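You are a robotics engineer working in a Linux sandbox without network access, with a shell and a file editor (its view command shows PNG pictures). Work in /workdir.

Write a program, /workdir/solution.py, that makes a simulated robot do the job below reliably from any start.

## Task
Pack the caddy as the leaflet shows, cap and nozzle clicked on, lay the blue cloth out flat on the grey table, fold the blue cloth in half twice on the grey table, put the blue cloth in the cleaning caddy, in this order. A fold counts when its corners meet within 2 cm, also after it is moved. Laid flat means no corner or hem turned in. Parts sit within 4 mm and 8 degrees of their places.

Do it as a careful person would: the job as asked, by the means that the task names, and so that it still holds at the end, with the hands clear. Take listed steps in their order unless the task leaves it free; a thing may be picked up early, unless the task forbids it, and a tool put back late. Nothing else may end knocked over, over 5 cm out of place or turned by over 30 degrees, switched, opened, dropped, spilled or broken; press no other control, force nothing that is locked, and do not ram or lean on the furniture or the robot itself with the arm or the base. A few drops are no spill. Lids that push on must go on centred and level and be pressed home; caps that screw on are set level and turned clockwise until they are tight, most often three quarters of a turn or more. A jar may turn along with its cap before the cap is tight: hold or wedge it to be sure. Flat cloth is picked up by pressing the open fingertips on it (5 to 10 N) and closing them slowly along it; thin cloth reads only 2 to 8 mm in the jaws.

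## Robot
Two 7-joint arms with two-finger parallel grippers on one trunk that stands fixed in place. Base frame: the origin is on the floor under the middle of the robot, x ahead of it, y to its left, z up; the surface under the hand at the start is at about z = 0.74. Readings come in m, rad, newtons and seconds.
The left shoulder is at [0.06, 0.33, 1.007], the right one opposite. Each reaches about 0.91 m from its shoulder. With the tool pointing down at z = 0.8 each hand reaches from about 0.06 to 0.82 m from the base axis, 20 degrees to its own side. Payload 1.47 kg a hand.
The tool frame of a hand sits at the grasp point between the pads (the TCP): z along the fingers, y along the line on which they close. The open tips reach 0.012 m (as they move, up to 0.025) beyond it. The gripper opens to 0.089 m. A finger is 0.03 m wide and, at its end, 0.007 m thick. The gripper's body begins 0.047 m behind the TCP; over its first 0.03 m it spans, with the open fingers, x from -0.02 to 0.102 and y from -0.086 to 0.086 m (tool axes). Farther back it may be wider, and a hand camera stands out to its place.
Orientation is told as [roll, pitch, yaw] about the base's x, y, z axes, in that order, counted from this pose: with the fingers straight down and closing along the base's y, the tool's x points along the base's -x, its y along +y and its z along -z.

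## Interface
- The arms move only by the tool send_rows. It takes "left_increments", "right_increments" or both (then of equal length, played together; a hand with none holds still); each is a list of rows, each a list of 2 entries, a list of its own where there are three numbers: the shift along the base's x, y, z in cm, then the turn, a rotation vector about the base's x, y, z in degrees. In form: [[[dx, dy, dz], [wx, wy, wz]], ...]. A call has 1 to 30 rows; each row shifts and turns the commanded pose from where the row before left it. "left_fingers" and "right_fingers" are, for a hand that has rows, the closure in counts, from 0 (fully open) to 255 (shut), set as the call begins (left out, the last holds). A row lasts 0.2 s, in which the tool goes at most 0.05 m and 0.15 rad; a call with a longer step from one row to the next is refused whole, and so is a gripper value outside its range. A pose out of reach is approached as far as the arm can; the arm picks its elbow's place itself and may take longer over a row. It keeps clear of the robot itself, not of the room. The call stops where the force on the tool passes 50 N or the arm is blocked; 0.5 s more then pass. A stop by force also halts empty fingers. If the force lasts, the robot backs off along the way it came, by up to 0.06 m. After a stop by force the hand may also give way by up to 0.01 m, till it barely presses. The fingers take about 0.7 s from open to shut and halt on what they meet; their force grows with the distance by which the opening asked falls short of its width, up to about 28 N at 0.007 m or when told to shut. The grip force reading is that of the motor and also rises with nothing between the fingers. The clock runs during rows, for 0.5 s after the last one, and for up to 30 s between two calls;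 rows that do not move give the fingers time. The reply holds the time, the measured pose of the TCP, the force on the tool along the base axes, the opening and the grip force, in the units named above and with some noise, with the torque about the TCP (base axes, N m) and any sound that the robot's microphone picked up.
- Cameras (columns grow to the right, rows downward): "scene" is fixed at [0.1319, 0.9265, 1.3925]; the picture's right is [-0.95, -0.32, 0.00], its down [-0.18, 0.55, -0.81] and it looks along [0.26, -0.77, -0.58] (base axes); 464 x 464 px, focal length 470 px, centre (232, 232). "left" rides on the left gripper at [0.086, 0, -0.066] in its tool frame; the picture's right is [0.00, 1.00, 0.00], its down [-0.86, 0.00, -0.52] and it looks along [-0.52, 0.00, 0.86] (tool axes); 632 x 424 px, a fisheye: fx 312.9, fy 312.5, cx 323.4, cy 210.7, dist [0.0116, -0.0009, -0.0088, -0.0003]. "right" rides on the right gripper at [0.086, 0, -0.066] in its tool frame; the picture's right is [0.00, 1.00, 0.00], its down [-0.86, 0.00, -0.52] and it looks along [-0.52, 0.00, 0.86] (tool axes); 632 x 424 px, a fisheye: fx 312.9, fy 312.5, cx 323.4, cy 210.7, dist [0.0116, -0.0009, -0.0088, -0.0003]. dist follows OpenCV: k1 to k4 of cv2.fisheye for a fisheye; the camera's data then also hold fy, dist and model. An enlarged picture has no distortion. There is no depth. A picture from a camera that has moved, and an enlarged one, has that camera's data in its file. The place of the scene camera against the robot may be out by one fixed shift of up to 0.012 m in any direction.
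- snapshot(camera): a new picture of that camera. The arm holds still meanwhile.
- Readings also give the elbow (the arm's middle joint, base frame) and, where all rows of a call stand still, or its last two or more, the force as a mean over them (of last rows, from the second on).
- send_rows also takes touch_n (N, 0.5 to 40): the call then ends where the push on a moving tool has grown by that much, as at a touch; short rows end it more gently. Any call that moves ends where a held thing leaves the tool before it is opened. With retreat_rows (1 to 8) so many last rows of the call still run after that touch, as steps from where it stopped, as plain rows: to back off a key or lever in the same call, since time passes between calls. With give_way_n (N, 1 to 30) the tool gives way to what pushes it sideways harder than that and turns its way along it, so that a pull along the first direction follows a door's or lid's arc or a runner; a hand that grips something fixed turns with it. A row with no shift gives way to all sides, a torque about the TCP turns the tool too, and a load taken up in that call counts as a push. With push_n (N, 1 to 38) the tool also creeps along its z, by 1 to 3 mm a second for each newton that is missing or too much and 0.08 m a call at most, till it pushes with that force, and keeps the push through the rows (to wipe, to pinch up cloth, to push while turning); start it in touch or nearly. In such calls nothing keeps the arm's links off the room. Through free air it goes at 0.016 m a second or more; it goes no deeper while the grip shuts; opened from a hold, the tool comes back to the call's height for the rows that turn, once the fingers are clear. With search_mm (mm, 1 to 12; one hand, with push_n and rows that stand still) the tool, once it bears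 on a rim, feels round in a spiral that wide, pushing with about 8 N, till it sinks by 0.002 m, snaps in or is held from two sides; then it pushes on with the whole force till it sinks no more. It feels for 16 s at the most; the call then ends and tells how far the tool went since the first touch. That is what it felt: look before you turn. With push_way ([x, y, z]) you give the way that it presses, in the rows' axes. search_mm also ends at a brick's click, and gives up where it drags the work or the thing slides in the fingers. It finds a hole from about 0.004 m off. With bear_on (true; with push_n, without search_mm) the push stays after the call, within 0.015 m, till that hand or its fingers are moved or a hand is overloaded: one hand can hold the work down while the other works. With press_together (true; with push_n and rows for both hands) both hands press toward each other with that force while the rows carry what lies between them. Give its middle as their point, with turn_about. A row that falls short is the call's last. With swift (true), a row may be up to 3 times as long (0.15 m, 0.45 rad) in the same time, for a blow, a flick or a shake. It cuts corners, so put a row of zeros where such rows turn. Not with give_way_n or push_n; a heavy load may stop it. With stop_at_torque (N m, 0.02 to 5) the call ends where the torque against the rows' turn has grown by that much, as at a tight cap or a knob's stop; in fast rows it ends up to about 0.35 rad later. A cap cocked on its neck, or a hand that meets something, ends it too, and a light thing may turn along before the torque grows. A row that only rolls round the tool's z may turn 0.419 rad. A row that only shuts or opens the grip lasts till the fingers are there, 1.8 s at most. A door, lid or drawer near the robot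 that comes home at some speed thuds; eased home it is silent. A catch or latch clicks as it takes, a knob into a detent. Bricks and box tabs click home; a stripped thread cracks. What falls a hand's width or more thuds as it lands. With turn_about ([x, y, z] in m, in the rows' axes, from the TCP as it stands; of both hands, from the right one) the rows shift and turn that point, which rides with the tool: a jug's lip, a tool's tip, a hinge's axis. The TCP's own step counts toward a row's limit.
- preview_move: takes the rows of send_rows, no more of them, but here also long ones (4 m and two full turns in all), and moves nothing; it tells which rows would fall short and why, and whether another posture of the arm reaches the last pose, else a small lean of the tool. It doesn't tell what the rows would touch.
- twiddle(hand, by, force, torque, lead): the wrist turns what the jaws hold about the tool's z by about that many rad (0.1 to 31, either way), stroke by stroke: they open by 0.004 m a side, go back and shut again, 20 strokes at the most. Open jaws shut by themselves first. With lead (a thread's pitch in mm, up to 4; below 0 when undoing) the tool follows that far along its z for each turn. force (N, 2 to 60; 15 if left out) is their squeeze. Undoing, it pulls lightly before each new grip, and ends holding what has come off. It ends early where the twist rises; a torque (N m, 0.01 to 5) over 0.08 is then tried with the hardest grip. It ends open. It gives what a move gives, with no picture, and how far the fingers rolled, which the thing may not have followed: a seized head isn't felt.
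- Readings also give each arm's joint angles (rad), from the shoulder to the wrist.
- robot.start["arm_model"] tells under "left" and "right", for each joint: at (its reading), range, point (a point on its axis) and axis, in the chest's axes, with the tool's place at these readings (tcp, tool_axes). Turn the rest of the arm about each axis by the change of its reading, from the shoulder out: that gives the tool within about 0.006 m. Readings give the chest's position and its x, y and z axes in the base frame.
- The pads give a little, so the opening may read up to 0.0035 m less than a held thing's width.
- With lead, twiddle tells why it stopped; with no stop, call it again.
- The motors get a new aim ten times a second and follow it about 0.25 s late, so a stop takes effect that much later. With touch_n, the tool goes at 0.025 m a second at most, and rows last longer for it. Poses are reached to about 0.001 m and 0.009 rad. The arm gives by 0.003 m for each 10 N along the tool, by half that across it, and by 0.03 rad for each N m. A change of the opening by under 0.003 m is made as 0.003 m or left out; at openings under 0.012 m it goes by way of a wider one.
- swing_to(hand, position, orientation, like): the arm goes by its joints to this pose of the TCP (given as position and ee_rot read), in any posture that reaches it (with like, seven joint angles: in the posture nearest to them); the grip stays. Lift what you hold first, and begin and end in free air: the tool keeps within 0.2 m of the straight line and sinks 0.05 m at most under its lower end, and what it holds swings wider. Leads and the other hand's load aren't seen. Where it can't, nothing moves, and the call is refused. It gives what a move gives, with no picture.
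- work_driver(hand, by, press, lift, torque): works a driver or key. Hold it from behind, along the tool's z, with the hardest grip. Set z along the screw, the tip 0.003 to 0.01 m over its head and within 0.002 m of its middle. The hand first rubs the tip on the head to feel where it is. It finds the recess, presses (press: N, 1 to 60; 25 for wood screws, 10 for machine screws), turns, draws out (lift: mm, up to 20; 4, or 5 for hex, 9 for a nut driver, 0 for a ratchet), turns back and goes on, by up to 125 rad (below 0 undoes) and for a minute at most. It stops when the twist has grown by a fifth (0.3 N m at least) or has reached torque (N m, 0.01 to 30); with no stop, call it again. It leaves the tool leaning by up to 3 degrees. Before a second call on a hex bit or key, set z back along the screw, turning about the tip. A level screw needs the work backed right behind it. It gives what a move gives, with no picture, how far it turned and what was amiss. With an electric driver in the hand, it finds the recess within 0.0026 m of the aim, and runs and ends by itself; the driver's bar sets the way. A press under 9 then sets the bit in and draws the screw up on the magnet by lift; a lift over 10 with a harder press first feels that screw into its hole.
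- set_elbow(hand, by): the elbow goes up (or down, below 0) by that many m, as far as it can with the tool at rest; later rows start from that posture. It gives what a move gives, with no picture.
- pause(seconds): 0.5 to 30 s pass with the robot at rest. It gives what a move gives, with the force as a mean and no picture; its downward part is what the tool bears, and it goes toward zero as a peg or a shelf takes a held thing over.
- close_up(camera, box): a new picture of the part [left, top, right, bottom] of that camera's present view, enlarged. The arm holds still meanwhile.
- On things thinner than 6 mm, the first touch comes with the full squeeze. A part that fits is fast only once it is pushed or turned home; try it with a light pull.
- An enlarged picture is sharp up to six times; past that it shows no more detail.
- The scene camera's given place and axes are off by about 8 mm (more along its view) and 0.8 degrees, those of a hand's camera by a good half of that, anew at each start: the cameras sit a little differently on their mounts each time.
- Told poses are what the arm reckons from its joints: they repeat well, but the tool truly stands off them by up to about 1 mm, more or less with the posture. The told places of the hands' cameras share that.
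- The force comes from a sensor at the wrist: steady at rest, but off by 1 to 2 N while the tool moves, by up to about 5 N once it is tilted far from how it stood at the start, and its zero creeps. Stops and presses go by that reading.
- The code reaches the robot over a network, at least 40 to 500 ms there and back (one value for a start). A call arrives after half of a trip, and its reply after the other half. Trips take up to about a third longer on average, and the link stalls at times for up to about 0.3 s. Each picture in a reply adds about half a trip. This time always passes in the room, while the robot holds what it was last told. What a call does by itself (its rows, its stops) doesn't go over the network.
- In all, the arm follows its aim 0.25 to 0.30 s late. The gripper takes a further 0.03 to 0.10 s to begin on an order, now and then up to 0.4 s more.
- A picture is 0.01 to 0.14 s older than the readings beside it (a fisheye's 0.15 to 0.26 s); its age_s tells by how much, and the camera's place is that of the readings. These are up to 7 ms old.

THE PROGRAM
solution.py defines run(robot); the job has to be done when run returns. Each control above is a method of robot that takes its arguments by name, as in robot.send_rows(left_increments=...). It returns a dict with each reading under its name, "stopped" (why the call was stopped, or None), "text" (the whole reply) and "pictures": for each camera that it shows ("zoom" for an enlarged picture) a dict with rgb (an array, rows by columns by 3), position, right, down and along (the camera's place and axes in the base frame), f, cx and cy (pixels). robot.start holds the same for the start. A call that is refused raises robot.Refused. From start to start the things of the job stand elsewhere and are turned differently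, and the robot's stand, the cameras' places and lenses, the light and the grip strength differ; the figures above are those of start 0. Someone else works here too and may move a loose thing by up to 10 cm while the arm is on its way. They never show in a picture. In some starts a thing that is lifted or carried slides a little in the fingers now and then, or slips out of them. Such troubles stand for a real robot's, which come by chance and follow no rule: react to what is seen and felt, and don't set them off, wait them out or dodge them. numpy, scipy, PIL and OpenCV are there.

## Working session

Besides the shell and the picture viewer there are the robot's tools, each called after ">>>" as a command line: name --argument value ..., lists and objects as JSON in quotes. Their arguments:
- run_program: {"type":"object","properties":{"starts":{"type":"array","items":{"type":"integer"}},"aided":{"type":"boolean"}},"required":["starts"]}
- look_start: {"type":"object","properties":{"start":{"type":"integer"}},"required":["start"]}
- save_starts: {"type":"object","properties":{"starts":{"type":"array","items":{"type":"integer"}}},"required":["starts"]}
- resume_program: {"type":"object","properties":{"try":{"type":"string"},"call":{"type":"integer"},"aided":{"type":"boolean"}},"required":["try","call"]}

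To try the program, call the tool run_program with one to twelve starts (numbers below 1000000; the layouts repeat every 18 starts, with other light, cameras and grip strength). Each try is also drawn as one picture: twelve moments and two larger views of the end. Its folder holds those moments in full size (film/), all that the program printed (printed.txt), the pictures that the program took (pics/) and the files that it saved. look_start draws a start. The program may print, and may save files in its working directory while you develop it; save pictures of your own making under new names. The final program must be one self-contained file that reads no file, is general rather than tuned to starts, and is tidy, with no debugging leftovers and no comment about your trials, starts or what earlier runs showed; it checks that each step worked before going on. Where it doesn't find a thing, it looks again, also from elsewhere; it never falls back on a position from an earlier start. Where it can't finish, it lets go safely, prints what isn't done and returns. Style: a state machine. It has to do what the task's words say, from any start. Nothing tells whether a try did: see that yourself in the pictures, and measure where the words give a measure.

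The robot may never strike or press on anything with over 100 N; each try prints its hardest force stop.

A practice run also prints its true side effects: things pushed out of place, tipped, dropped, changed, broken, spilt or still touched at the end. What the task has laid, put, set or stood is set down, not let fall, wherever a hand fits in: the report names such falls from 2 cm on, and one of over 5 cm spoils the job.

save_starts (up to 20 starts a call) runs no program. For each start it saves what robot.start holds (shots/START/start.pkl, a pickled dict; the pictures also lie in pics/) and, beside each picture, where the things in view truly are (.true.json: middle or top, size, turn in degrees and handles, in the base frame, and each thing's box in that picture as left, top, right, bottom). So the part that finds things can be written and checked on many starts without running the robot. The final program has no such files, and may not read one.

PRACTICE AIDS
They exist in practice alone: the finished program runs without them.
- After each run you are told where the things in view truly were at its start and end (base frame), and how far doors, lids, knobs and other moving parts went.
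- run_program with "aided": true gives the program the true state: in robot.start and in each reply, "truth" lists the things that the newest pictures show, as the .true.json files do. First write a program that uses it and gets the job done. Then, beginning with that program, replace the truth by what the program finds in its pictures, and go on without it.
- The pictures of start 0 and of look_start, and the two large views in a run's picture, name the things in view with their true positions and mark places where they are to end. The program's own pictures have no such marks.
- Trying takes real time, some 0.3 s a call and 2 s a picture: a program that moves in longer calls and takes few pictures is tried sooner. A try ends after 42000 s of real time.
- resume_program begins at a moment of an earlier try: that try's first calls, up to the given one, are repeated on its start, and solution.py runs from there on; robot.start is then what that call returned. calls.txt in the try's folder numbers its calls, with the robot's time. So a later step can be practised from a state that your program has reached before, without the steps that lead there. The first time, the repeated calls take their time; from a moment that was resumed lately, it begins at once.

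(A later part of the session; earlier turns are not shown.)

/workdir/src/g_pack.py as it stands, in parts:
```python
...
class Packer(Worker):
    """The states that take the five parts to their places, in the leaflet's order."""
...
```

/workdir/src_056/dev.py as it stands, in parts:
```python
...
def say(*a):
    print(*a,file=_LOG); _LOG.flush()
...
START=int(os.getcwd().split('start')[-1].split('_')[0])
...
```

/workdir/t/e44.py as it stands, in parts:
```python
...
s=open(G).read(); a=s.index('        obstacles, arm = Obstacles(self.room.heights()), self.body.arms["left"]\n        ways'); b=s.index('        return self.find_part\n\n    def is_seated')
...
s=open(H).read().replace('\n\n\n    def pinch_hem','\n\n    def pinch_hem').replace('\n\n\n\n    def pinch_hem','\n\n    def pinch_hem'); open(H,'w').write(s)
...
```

```bash
cd /workdir && cat > exp/fs.py <<'EOF'
_fs=Packer.see_seat
_forced=set()
def _force_seat(s,v):
    r=_fs(s,v)
    if START in (136,139,141) and s.part not in _forced:
        _forced.add(s.part); say('      FORCED find_seat'); return False
    return r
Packer.see_seat=_force_seat
EOF
./mkp.sh exp/c1.py exp/full.py exp/fs.py && cat src/h_fold.py
```

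```text
# ---------------------------------------------------------------- folding the cloth

STEPS = ("pack the caddy", "lay the cloth out flat", "fold the cloth once", "fold the cloth twice",
         "put the cloth in the caddy")


class Folder(Packer):
    """The states that lay the cloth flat, fold it twice and put it in the caddy."""

    def __init__(self, robot):
        super().__init__(robot)
        self.hem = self.quad = self.flap = self.open_side = self.overhanging = None
        self.pinches, self.lower_corners, self.misleading = {}, {}, []
        self.cloth_centre, self.skew, self.steps_done = np.array([0.44, 0.0, TABLE]), 0.0, 0

    def after_packing(self):
        self.steps_done = 1
        if self.room.cloth.any():
            self.cloth_centre = GRID[self.room.cloth].mean(0)
        return self.find_corners

    def go(self, routes, step=Body.STEP, gap=None, **options):
        gaps = None if gap is None else dict.fromkeys(routes, gap)
        return self.body.follow(self.body.through(routes, step), gaps, **options)

    def shift(self, hands, shifts, step=Body.STEP, gap=None, **options):
        """Moves the hands through places that are given from where each of them is."""
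        routes = {hand: [(self.body.at(hand) + shift, None) for shift in shifts] for hand in hands}
        return self.go(routes, step, gap, **options)

    def holds_cloth(self, hands):
        return all(0.0008 < self.body.gap(hand) < 0.016 for hand in hands)

    def planner(self):
        return ClothPlanner(self.body, self.room)

    def outline(self, hand, point, radius):
        return Outline(self.cameras.look(hand, point + radius * SPOKES, 0.0))

    def note_cloth(self, outline):
        """Takes the cloth's place from an outline, and tells whether that is where it was expected."""
        before = self.cloth_centre
        if outline.area > 0.005:
            self.cloth_centre = at_height(outline.points.mean(0), TABLE)
            self.room.cloth = paint(np.zeros(GRID.shape[:2], np.float32), outline.points, 1) > 0
        return outline.area > 0.005 and np.linalg.norm(self.cloth_centre - before) < 0.06

    def look_at_folded(self, radius):
        """The cloth's four sides as seen from straight above; the other hand meanwhile looks where the caddy is."""
        for _ in range(3):
            x, y, _ = self.cloth_centre
            caddy = self.room.slabs[CADDY].centre
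            self.travel({"left": overhead(max(x, 0.32), y, 0.99 + radius, 20),
                         "right": overhead(caddy[0], min(caddy[1], y - 0.33))}, gaps=BOTH_OPEN)
            outline = self.outline("left", self.cloth_centre, radius)
            if outline.seen.mean() < 0.9:
                outline = Outline(self.cameras.look("left"))
            if self.note_cloth(outline):
                break
        self.see_slab(CADDY, self.cameras.look("right"))
        return outline.quad

    def hover(self, poses, gap=FULL_GAP):
        """Takes the hands over those poses; if the arms get in each other's way, the farther hand goes first."""
        goals = {hand: (at_height(p, 0.86), R) for hand, (p, R) in poses.items()}
        return (self.travel(goals, gaps=dict.fromkeys(goals, gap))
                or all(self.travel({hand: goals[hand]}) for hand in sorted(goals, key=lambda hand: -goals[hand][0][0])))

    def see_pinch(self, hand, pinch, within):
        return self.outline(hand, pinch.point, within + 0.045).pinch_near(pinch, within)

    def still_there(self, hand, corner):
        """Whether a close look shows a corner of the folded cloth where it was."""
        points = self.outline(hand, corner.point, 0.07).points
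        return np.linalg.norm(points[(points @ corner.outward).argmax()] - corner.point) < 0.025

    def trust(self, pinch):
        """A place's score, less for each time that a try near it came to nothing."""
        return pinch.score - 0.5 * sum(np.linalg.norm(pinch.point - point) < 0.015 for point in self.misleading)

    def find_corners(self):
        """Looks at the crumpled cloth from both sides, and picks two places on one hem to lift it by."""
        self.attempt("find two corners of the cloth", 12)
        x, y, _ = self.cloth_centre
        x = max(min(x, GRID[self.room.cloth, 0].min(initial=1) + 0.12), 0.34)
        self.room.cloth_top, self.steps_done = TABLE + 0.075, 1
        self.travel({hand: overhead(x, y + 0.15 * side, 1.14, 22) for hand, side in SIDE.items()}, gaps=BOTH_OPEN)
        wide = {hand: self.cameras.look(hand) for hand in HANDS}
        self.see_slab(CADDY, wide["right"])
        self.see_slab(BOARD, wide["left"])
        whole = max((Outline(view) for view in wide.values()), key=lambda outline: outline.area)
        if not self.note_cloth(whole):
            return self.find_corners if whole.area > 0.005 else self.find_cloth
        planner = self.planner()
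        cramped = planner.flat_place(1)[1] < 0.006
        if cramped and BOARD in self.room.slabs and not self.attempts["make room for the cloth"]:
            return self.widen_gap
        outlines = {hand: Outline(self.cameras.look(hand, whole.points[::10], 0.02)) for hand in HANDS}
        return self.choose_hem(planner, outlines)

    def whole_hems(self, outlines):
        """Pairs of corners, with how likely each is the two ends of a hem that runs counter-clockwise (1)
        or clockwise (-1) from the right hand's to the left hand's."""
        outline = outlines["left"]
        for left, right, way in product(*(outlines[hand].corners[:5] for hand in HANDS), (1, -1)):
            start, apart = outline.index_of(right.point), np.linalg.norm(left.point - right.point)
            length = way * (outline.index_of(left.point) - start) % len(outline.points)
            if 250 < length < 400 and 0.15 < apart < CLOTH_SIDE + 0.02 and left.point[1] > right.point[1] - 0.08:
                pinches = {"left": left.pinch(left.edges[int(way < 0)]),
                           "right": right.pinch(right.edges[int(way > 0)])}
                trusts, straight = [self.trust(pinch) for pinch in pinches.values()], apart > max(0.32, length / 1100)
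                wheeled = abs(unit(left.point - right.point)[0])
                merit = (min(trusts) + 0.3 * sum(trusts) + (0.6 - 0.6 * wheeled if straight else -0.3 - 0.6 * (way < 0))
                         - 50 * max(outline.hollow(start, way * length) - 0.012, 0) - 0.02 * max(length - 365, 0))
                yield merit, way, pinches, 0.135

    def part_hems(self, outlines):
        """Corners, each with a place some way along a hem that leads off from it, and how likely that hem is free."""
        for (hand, outline), way in product(outlines.items(), (1, -1)):
            spin = -SIDE[hand] * way
            for corner, length in product(outline.corners[:3], range(150, 300, 10)):
                start = outline.index_of(corner.point)
                held, short = corner.pinch(corner.edges[int(spin > 0)]), outline.hem_at(start + spin * length, spin)
                if short and (held.point - short.point)[1] * SIDE[hand] > -0.05:
                    merit = (self.trust(held) + self.trust(short) + length / 400 + 0.3 - 0.4 * (way < 0)
                             - 40 * max(outline.hollow(start, spin * length) - 0.005, 0))
                    yield 0.2 * merit, way, {hand: held, other(hand): short}, max(0.0004 * length, 0.08)

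    def choose_hem(self, planner, outlines):
        """Takes the likeliest hem that the hands can get at and lift, and finds where it is to be laid;
        the cloth is first drawn clear where the only good ones lie too close to something."""
        places, crowded = {}, None
        hems = sorted([*self.whole_hems(outlines), *self.part_hems(outlines)], key=lambda hem: -hem[0])
        for merit, way, pinches, half in hems[:80]:
            if crowded and merit < 0.9:
                break
            short_hand = next((hand for hand in HANDS if not pinches[hand].at_corner), None)
            if way not in places:
                places[way], _ = planner.flat_place(way)
            self.hem, self.pinches = replace(places[way], half=half, short_hand=short_hand), pinches
            poses, _ = holding_poses(pinches)
            routes = {hand: [pinches[hand].pose()] + route for hand, route in hoisting(poses, self.hem).items()}
            if hands_apart(poses) > 0.025 and planner.ease([routes], 0.04, 0.11)[0] > 0.02:
                return self.take_hem
            free = {hand: pinch for hand, pinch in pinches.items() if planner.free_run(*pinch.pose(), np.zeros((1, 3)))}
            if len(free) == 1 and merit > 0.33 and not crowded and self.attempts["draw the cloth clear"] < 3:
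                crowded = self.hem, free
        if crowded is None:
            return self.find_corners
        self.hem, self.pinches = crowded
        return self.draw_clear

    def draw_clear(self):
        """Presses the fingertips on the place that is free, and draws the cloth towards that hand's side."""
        self.attempt("draw the cloth clear", 3)
        (hand, pinch), = self.pinches.items()
        p, R = pinch.pose(0.02, -0.008)
        towards = unit(SIDE[hand] * self.hem.line + 2 * (self.hem.middle - self.cloth_centre))
        shifts = np.linspace(0, 0.085, 18)[:, None] * towards
        way = shifts[max(self.planner().free_run(p, R, shifts) - 1, 0)]
        if self.hover({hand: (p, R)}, 0.02) and self.see_pinch(hand, pinch, 0.025):
            self.go({hand: [(p + z * UP, R) for z in (0.06, 0.03, 0.008)]}, 0.02)
            self.go({hand: [(p, R)] * 3}, push_n=5)
            self.shift([hand], [way], 0.008, push_n=5)
            self.shift([hand], [0.02 * UP, 0.08 * UP], 0.02)
            self.cloth_centre = self.cloth_centre + way / 2
        return self.find_corners

    def find_cloth(self):
        x, y = LOOKOUTS[self.attempt("find the cloth", 6) % len(LOOKOUTS)]
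        self.note_cloth(Outline(self.look_down_on(x, y)))
        return self.find_corners

    def widen_gap(self):
        """Pushes the end of the board that is in the cloth's way a little aside."""
        self.attempt("make room for the cloth", 1)
        board = self.room.slabs[BOARD]
        side = np.sign(board.own(self.room.slabs[CADDY].centre)[0])
        self.push_board(side, {along: 5 * board.place([0, along, 0])[1] for along in (-0.11, -0.08, 0.08, 0.11)}, 0.06)
        return self.find_corners

    def pinch_hem(self, pinches):
        """Pinches those places after a close look, and tells whether all are then held; if not, none is."""
        todo = {hand: pinch for hand, pinch in pinches.items() if not self.holds_cloth([hand])}
        for gap, outside, within in ((0.04, 0.005, 0.025), (0.05, 0.01, 0.04)):
            if not self.hover({hand: pinch.pose() for hand, pinch in todo.items()}, gap):
                break
            seen = {hand: self.see_pinch(hand, pinch, within) for hand, pinch in todo.items()}
            if None in seen.values():
                self.misleading += [todo[hand].point for hand in todo if seen[hand] is None]
                break
            poses = {hand: pinch.pose(gap, outside) for hand, pinch in seen.items()}
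            self.go({hand: [(p + z * UP, R) for z in (0.06, 0.03, 0.008)] for hand, (p, R) in poses.items()}, 0.02)
            self.go({hand: [pose] * 3 for hand, pose in poses.items()}, push_n=7)
            self.shift(seen, [0.0005 * UP] * 2, gap=0)
            todo = {hand: seen[hand] for hand in seen if not self.holds_cloth([hand])}
            if not todo:
                return True
            self.shift(todo, [0.02 * UP, 0.06 * UP], 0.02)
        self.misleading += [pinch.point for pinch in todo.values()]
        for hand in set(pinches) - set(todo):
            self.body.move(hand, at_height(self.body.at(hand), 0.803), step=0.02)
            self.let_cloth_go([hand], pinches[hand].out)
        return False

    def let_cloth_go(self, hands, out):
        """Opens while moving outward, so that the pinched pleat unrolls."""
        self.shift(hands, [0.05 * out, 0.05 * out + 0.03 * UP], 0.025, 0.05)

    def take_hem(self):
        poses, first = holding_poses(self.pinches)
        if first is not None:
            if not self.pinch_hem({first: self.pinches[first]}):
                return self.find_corners
            self.shift([first], [poses[first][0] - self.pinches[first].pose()[0]], 0.02)
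        return self.hang_cloth if self.pinch_hem(self.pinches) else self.find_corners

    def hang_cloth(self):
        """Lifts the cloth till it hangs free, and stretches the hem between the hands; one that is held short of
        a corner is to be laid that much less to that side."""
        tries = self.attempt("lay the cloth flat", 7)
        self.go(hoisting({hand: self.body.pose(hand) for hand in HANDS}, self.hem))
        self.go(replace(self.hem, half=0.175).routes(LAYING[:1]), touch_n=2)
        self.hem.half = np.linalg.norm(self.body.at("left") - self.body.at("right")) / 2 - 0.002
        aside = SIDE.get(self.hem.short_hand, 0) * (self.hem.half - Hem.half)
        self.hem.middle = self.hem.middle + aside * self.hem.line
        return self.brush_out if tries > 2 and tries % 2 else self.draw_out

    def brush_out(self):
        """Drags the lower hem over the table on its other face, which opens a corner that stays turned under."""
        self.go(self.hem.routes(BRUSHING[:1] * 4), 0.035)
        self.go(self.hem.routes(BRUSHING[1:] + LAYING[:1] * 4), 0.03)
        return self.draw_out

    def draw_out(self):
        """Draws the hanging cloth out over the table, and lets its hem go."""
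        self.go(self.hem.routes(LAYING), 0.035)
        self.let_cloth_go(HANDS, self.hem.out)
        self.cloth_centre, self.misleading = self.hem.middle, []
        return self.check_flat

    def check_flat(self):
        self.quad = self.look_at_folded(0.24)
        if self.quad is None or not self.quad.is_flat(0.009 + 0.0015 * self.attempts["lay the cloth flat"]):
            return self.find_corners
        self.room.cloth_top, self.steps_done = TABLE + 0.03, 2
        return self.first_fold

    def first_fold(self):
        """Lifts the cloth by a hem, and turns it so that the hands can later take an end of the strip side by side."""
        self.attempt("fold the cloth", 5)
        planner = self.planner()
        self.hem = planner.strip_place()
        out = planner.side_to_lift(self.quad, self.hem)
        self.skew = self.quad.skew(out)
        if not self.pinch_hem(self.quad.pinches(out)):
            return self.check_flat
        self.hem.half = np.linalg.norm(self.body.at("left") - self.body.at("right")) / 2
        self.go(peeling({hand: self.body.pose(hand) for hand in HANDS}, self.quad.centre, self.hem), 0.035)
        return self.lay_half

    def lay_half(self):
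        """Drags the lower hem over the table till its corners trail, lays half of the cloth down and looks where they
        lie; it is lifted again if one of them is turned in."""
        hem, tries = self.hem, self.attempt("lay half of the cloth down", 15)
        self.body.still(HANDS, 2)
        self.go(hem.routes(HALVING[1:]), 0.03)
        if not self.holds_cloth(HANDS):
            return self.put_cloth_down
        self.lower_corners, whole = {}, True
        for hand, side in SIDE.items():
            expected = Corner(hem.middle + side * CLOTH_SIDE / 2 * hem.line, np.array([-hem.out, -side * hem.line]))
            outline = self.outline(hand, expected.point, 0.09)
            seen = outline.square_corner(expected, 0.05)
            self.lower_corners[hand] = (seen or expected).point
            whole &= seen is not None and outline.distance_to(seen.point) < 0.013
        if whole or tries % 3 == 0:
            return self.close_first_fold
        self.go(hem.routes([(-0.1, 0.95), (0.0, 1.1), HALVING[0]]), 0.035)
        return self.lay_half

    def put_cloth_down(self):
        """Lets a cloth that one hand has lost down on the table, to be laid out anew."""
        self.go({hand: [(at_height(self.body.at(hand), 0.815), None)] for hand in HANDS}, 0.03)
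        self.let_cloth_go(HANDS, self.hem.out)
        self.cloth_centre = self.hem.middle
        return self.find_corners

    def close_first_fold(self):
        """Brings the held corners down on the lower ones, sharing the cloth's skew out along and across."""
        targets = [self.lower_corners[hand] + self.skew / 2 * (side * self.hem.out + self.hem.line)
                   - side * INSET * self.hem.line for hand, side in SIDE.items()]
        line = unit(at_height(targets[0] - targets[1], 0))
        self.hem = Hem(np.mean(targets, axis=0), line, np.cross(UP, line), self.hem.half)
        self.go(self.hem.routes([(-0.057, 0.825), (-0.045, 0.81)]), 0.02)
        self.let_cloth_go(HANDS, self.hem.out)
        self.cloth_centre, self.open_side = self.hem.middle - CLOTH_SIDE / 4 * self.hem.out, self.hem.out
        return self.check_first_fold

    def check_first_fold(self):
        self.quad = self.look_at_folded(0.22)
        if self.quad is None or not self.quad.measures(CLOTH_SIDE + 0.004, CLOTH_SIDE / 2, 0.022):
            return self.find_corners
        self.steps_done, self.open_side = 3, self.quad.normal(self.open_side)
        return self.second_fold

    def second_fold(self):
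        """Ploughs up both layers at the far end, with the outer fingers on the table."""
        self.attempt("fold the cloth again", 6)
        end, gap = self.quad.normal(np.cross(UP, self.open_side)), 0.048
        corner, across = self.quad.corner(self.open_side + 2 * end), np.cross(end, UP)
        lean = turn(np.radians(4) * np.cross(UP, end))
        tips = {hand: (at_height(place + 0.005 * end, TABLE + 0.0003), lean @ tool_axes(azimuth_of(camera)))
                for hand, (place, camera) in side_by_side(corner.point, end, across).items()}
        poses = {hand: (by_tip(tip, R, gap, end), R) for hand, (tip, R) in tips.items()}
        self.hover({hand: (p + (0.02 if hand == "right" else 0.1) * R[:, 0], R) for hand, (p, R) in poses.items()})
        if not self.still_there("right", corner):
            return self.check_first_fold
        sinking = {hand: [(p + z * UP, R) for z in (0.07, 0.012, 0.003)] for hand, (p, R) in poses.items()}
        self.go(sinking, 0.025, gap)
        if not all(self.body.is_at(hand, p + 0.003 * UP, R, 0.006) for hand, (p, R) in poses.items()):
            self.shift(HANDS, [0.08 * UP])
            return self.check_first_fold
        self.go({hand: [(p - 0.001 * UP, R)] * 3 for hand, (p, R) in poses.items()}, push_n=5)
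        for share in (2 / 3, 1 / 3):
            self.shift(HANDS, [-gap / 6 * end], gap=share * gap, push_n=5)
        self.shift(HANDS, [-0.005 * end + 0.001 * UP] * 2, gap=0)
        if not self.holds_cloth(HANDS):
            self.shift(HANDS, [np.zeros(3), 0.02 * end + 0.01 * UP, 0.02 * end + 0.06 * UP], 0.02, 0.03)
            return self.check_first_fold
        self.flap = (corner, end)
        return self.close_second_fold

    def close_second_fold(self):
        """Turns the end over, looks whether the strip has slid meanwhile, and wipes the held hems on to the near ones.
        The flap draws in sideways as it unrolls, so it is carried a little towards the open side."""
        corner, end = self.flap
        across, target = np.cross(end, UP), self.quad.corner(self.open_side - 2 * end)
        goal = target.point + 0.045 * end + ((self.body.at("right") - corner.point) @ across + 0.004) * across
        way = at_height(goal - self.body.at("right"), 0)
        arc = ((0.02, 0.02), (0.2, 0.09), (0.5, 0.12), (0.8, 0.075))
        self.shift(HANDS, [share * way + z * UP for share, z in arc], 0.025)
        seen = self.outline("right", target.point, 0.08).square_corner(target, 0.03) or target
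        way = at_height(goal + (seen.point - target.point) @ end * end, 0.781) - self.body.at("right")
        self.shift(HANDS, [way + 0.012 * end + 0.015 * UP, way], 0.02)
        self.shift(HANDS, [-0.065 * end, -0.07 * end + 0.03 * UP], 0.02, 0.03)
        poses = {hand: self.body.pose(hand) for hand in HANDS}
        self.go({hand: [(p + 0.06 * R[:, 0] + 0.07 * UP, R)] for hand, (p, R) in poses.items()})
        self.cloth_centre = target.point + CLOTH_SIDE / 4 * (end - across)
        return self.check_second_fold

    def check_second_fold(self):
        self.quad = self.look_at_folded(0.15)
        if self.quad is None or not self.quad.measures(CLOTH_SIDE / 2 + 0.003, CLOTH_SIDE / 2 + 0.003, 0.025):
            return self.find_corners
        self.steps_done, self.open_side = 4, self.quad.normal(self.open_side)
        return self.push_to_edge

    def open_corner(self):
        """The corner of the twice folded cloth at which its own four corners lie."""
        return self.quad.corner(self.open_side + np.cross(self.open_side, UP))

    def push_to_edge(self):
        """The right hand's lower pad waits below the table's edge, and the left hand's open fingers push the folded
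        cloth by its far side till its open corner stands out over that pad."""
        self.attempt("bring the cloth to the table's edge", 6)
        corner, forward = self.open_corner().point, self.quad.normal(np.cross(self.open_side, UP))
        back = np.mean([self.quad.corner(side * self.open_side - forward).point for side in (1, -1)], axis=0)
        touch = at_height(back - 0.011 * forward, TABLE + tip_length(FULL_GAP) + 0.0015)
        R = tool_axes(azimuth_of(-forward))

        def short_of_edge(point, x=NEAR_EDGE - OVERHANG):
            return max((x - point[0]) / forward[0], 0) * forward

        def waiting(y, z=TABLE - 0.0195):
            return under_edge(NEAR_EDGE - 0.006, y + 0.011, z)

        beside = (corner + short_of_edge(corner))[1] - 0.04
        if not self.travel({"left": (at_height(touch - 0.016 * forward, 0.86), R), "right": waiting(beside, 0.82)},
                           gaps={"left": FULL_GAP, "right": 0.08}):
            return self.check_second_fold
        if not self.still_there("left", self.quad.corner(self.open_side - forward)):
            return self.check_second_fold
        sinking = [under_edge(NEAR_EDGE - 0.009, beside, TABLE + z) for z in (0.015, -0.005)] + [waiting(beside)] * 2
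        self.go({"left": [(touch - 0.016 * forward + z * UP, R) for z in (0.02, 0.002, 0, 0)], "right": sinking}, 0.02)
        push = short_of_edge(corner, NEAR_EDGE + 0.005)
        for _ in range(4):
            touch, corner = touch + push, corner + push
            step = 0.012 if push[0] < -0.03 else 0.005
            self.go({"right": [waiting((corner + short_of_edge(corner))[1])], "left": [(touch, R)]}, step)
            self.cloth_centre = corner + CLOTH_SIDE / 4 * (-forward - self.open_side)
            corner = self.see_overhang(corner)
            if corner is None:
                break
            push = short_of_edge(corner)
            if push[0] > -0.002:
                self.overhanging = corner
                return self.take_folded
        return self.leave_edge

    def see_overhang(self, expected):
        """The open corner as the right hand sees it from the side: how near the layers reach, and how far to the right.
        Only what is close to the cloth's bulk counts, since the table's narrow rim may look blue too."""
        view = self.cameras.look("right", expected, 0.05)
        blue = np.uint8(view.coloured("blue"))
        blue, bulk = (cv2.morphologyEx(blue, cv2.MORPH_OPEN, np.ones((width, width))) for width in (3, 13))
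        points = view.on_level(np.argwhere(blue & cv2.dilate(bulk, np.ones((41, 41))))[:, ::-1], CLOTH_LEVEL)
        points = points[np.linalg.norm(points - expected, axis=1) < 0.05]
        if len(points) < 100:
            return None
        x = points[:, 0].min()
        return np.array([x, points[points[:, 0] < x + 0.02, 1].min(), CLOTH_LEVEL])

    def leave_edge(self):
        """Takes the hands up from the table's edge and apart, to look at the folded cloth anew."""
        left, right = (self.body.at(hand) for hand in HANDS)
        self.go({"left": [(left + [0.004, 0, 0.004], None), (at_height(left, 0.87), None),
                          (at_height(left + [0, 0.1, 0], 0.95), None)],
                 "right": [(right + [-0.004, 0, 0.004], None), (at_height(right - [0.004, 0, 0], 0.87), None),
                           (at_height(right + [0.1, -0.08, 0], 0.95), tool_axes(-np.pi / 2))]}, 0.025)
        return self.check_second_fold

    def take_folded(self):
        """Raises the pad under the open corner, slides it in while the left hand holds against, and takes the four
        layers by their faces; then lifts a little and looks whether one of them has stayed behind."""
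        tries, corner = self.attempt("pick up the folded cloth", 4), self.overhanging
        y, inside = corner[1] + 0.011, (NEAR_EDGE + 0.007, corner[1] + 0.011, TABLE + 0.005, 38)
        rising = [(NEAR_EDGE - 0.006, y, TABLE + z, lean) for z, lean in ((-0.019, 30), (-0.004, 33), (0.004, 38))]
        self.go({"right": [under_edge(*station) for station in rising + [inside]]}, 0.005)
        if not self.body.is_at("right", *under_edge(*inside), 0.004):
            return self.leave_edge
        for gap in (0.055, 0.035, 0.018, 0.0):
            self.go({"right": [under_edge(*inside, max(gap, 0.006))]}, gap=gap)
        self.shift(["left"], [[0.012, 0, 0], [0.012, 0, 0.1]], 0.025)
        p, R = self.body.pose("right")
        self.go({"right": [(p + [0.004, 0, 0.02], R), (p + [0.035, 0.012, 0.07], R)]}, 0.015)
        patch = corner + box_points((0.008, 0.022), (0.006, 0.018), (0, 0), 0.003)
        view = self.cameras.look("right", corner, 0.06)
        left_behind = tries <= 2 and np.nanmean(view.sample(view.coloured("blue"), patch)) > 0.5
        if self.holds_cloth(["right"]) and not left_behind:
            return self.hoist_folded
        self.go({"right": [(p + [0.012, 0, 0.02], R), (p + [0.008, 0, 0.003], R)]}, 0.015)
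        self.shift(["right"], [np.zeros(3), [-0.03, 0, 0.012], [-0.04, 0, 0.08]], 0.015, 0.04)
        return self.leave_edge

    def hoist_folded(self):
        """Lifts the cloth till it hangs by that corner."""
        p, R = self.body.pose("right")
        self.travel({"left": overhead(*LOOKOUTS[0])})
        hanging = p + [0.085, 0, 0.23]
        self.go({"right": [(p + [0.035, 0, 0.06], R), (hanging, tool_axes(-np.pi / 2)),
                           (at_height(hanging, STOWING[0][1]), None)]}, 0.03)
        return self.stow_folded

    def stow_folded(self):
        """Carries the cloth to the caddy, looks whether that is still in its place, and draws it into the tray."""
        self.attempt("find the caddy's tray", 6)
        (route, way), before = self.planner().stowing(), self.room.slabs[CADDY].place(CADDY.outline)
        self.body.follow({"right": self.body.rows_along("right", self.body.way_round("right", *route[0]), 0.035)})
        self.body.still(["right"], 2)
        if not self.holds_cloth(["right"]):
            return self.find_corners
        view = self.cameras.look("right")
        self.confirm_slab(CADDY, view, view.coloured("blue")) or self.see_slab(CADDY, view)
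        if np.abs(self.room.slabs[CADDY].place(CADDY.outline) - before).max() > 0.012:
            return self.stow_folded
        self.go({"right": route}, 0.025)
        if not self.body.is_at("right", *route[-1], 0.015):
            raise GiveUp("the hand doesn't get down into the caddy's tray")
        self.shift(["right"], [0.012 * way + 0.004 * UP, 0.03 * way + 0.03 * UP, 0.03 * way + 0.08 * UP], 0.015, 0.035)
        return self.check_stowed

    def check_stowed(self):
        """Looks whether the cloth lies within the tray and still has its folded size."""
        caddy = self.room.slabs[CADDY]
        tray = caddy.place(CADDY.pockets[0].mean(0))
        self.travel({"right": overhead(*tray[:2], 1.1, 20)}, gaps={"right": FULL_GAP})
        outline = Outline(self.cameras.look("right", tray + 0.17 * SPOKES, 0.0), HOLE_FLOOR + 0.008)
        own = caddy.own(outline.points[::10])
        beyond = np.abs(own - CADDY.pockets[0].mean(0)) - np.ptp(CADDY.pockets[0], axis=0) / 2
        if outline.area < 0.7 * (CLOTH_SIDE / 2) ** 2 or beyond[:, :2].max() > 0.015:
            raise GiveUp("the cloth doesn't lie within the caddy's tray")
        self.steps_done = 5
        return self.finish

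    def finish(self):
        for hand in HANDS:
            self.park(hand)

    def let_everything_go(self):
        """Lowers what the hands hold till it rests on something, opens them and takes them clear."""
        for hand in (hand for hand in HANDS if 0.0008 < self.body.gap(hand) < 0.055 and self.body.grips(hand)):
            self.body.move(hand, at_height(self.body.at(hand), LOW), step=0.01, touch_n=3)
            self.let_go(hand, FULL_GAP)
        self.finish()
```

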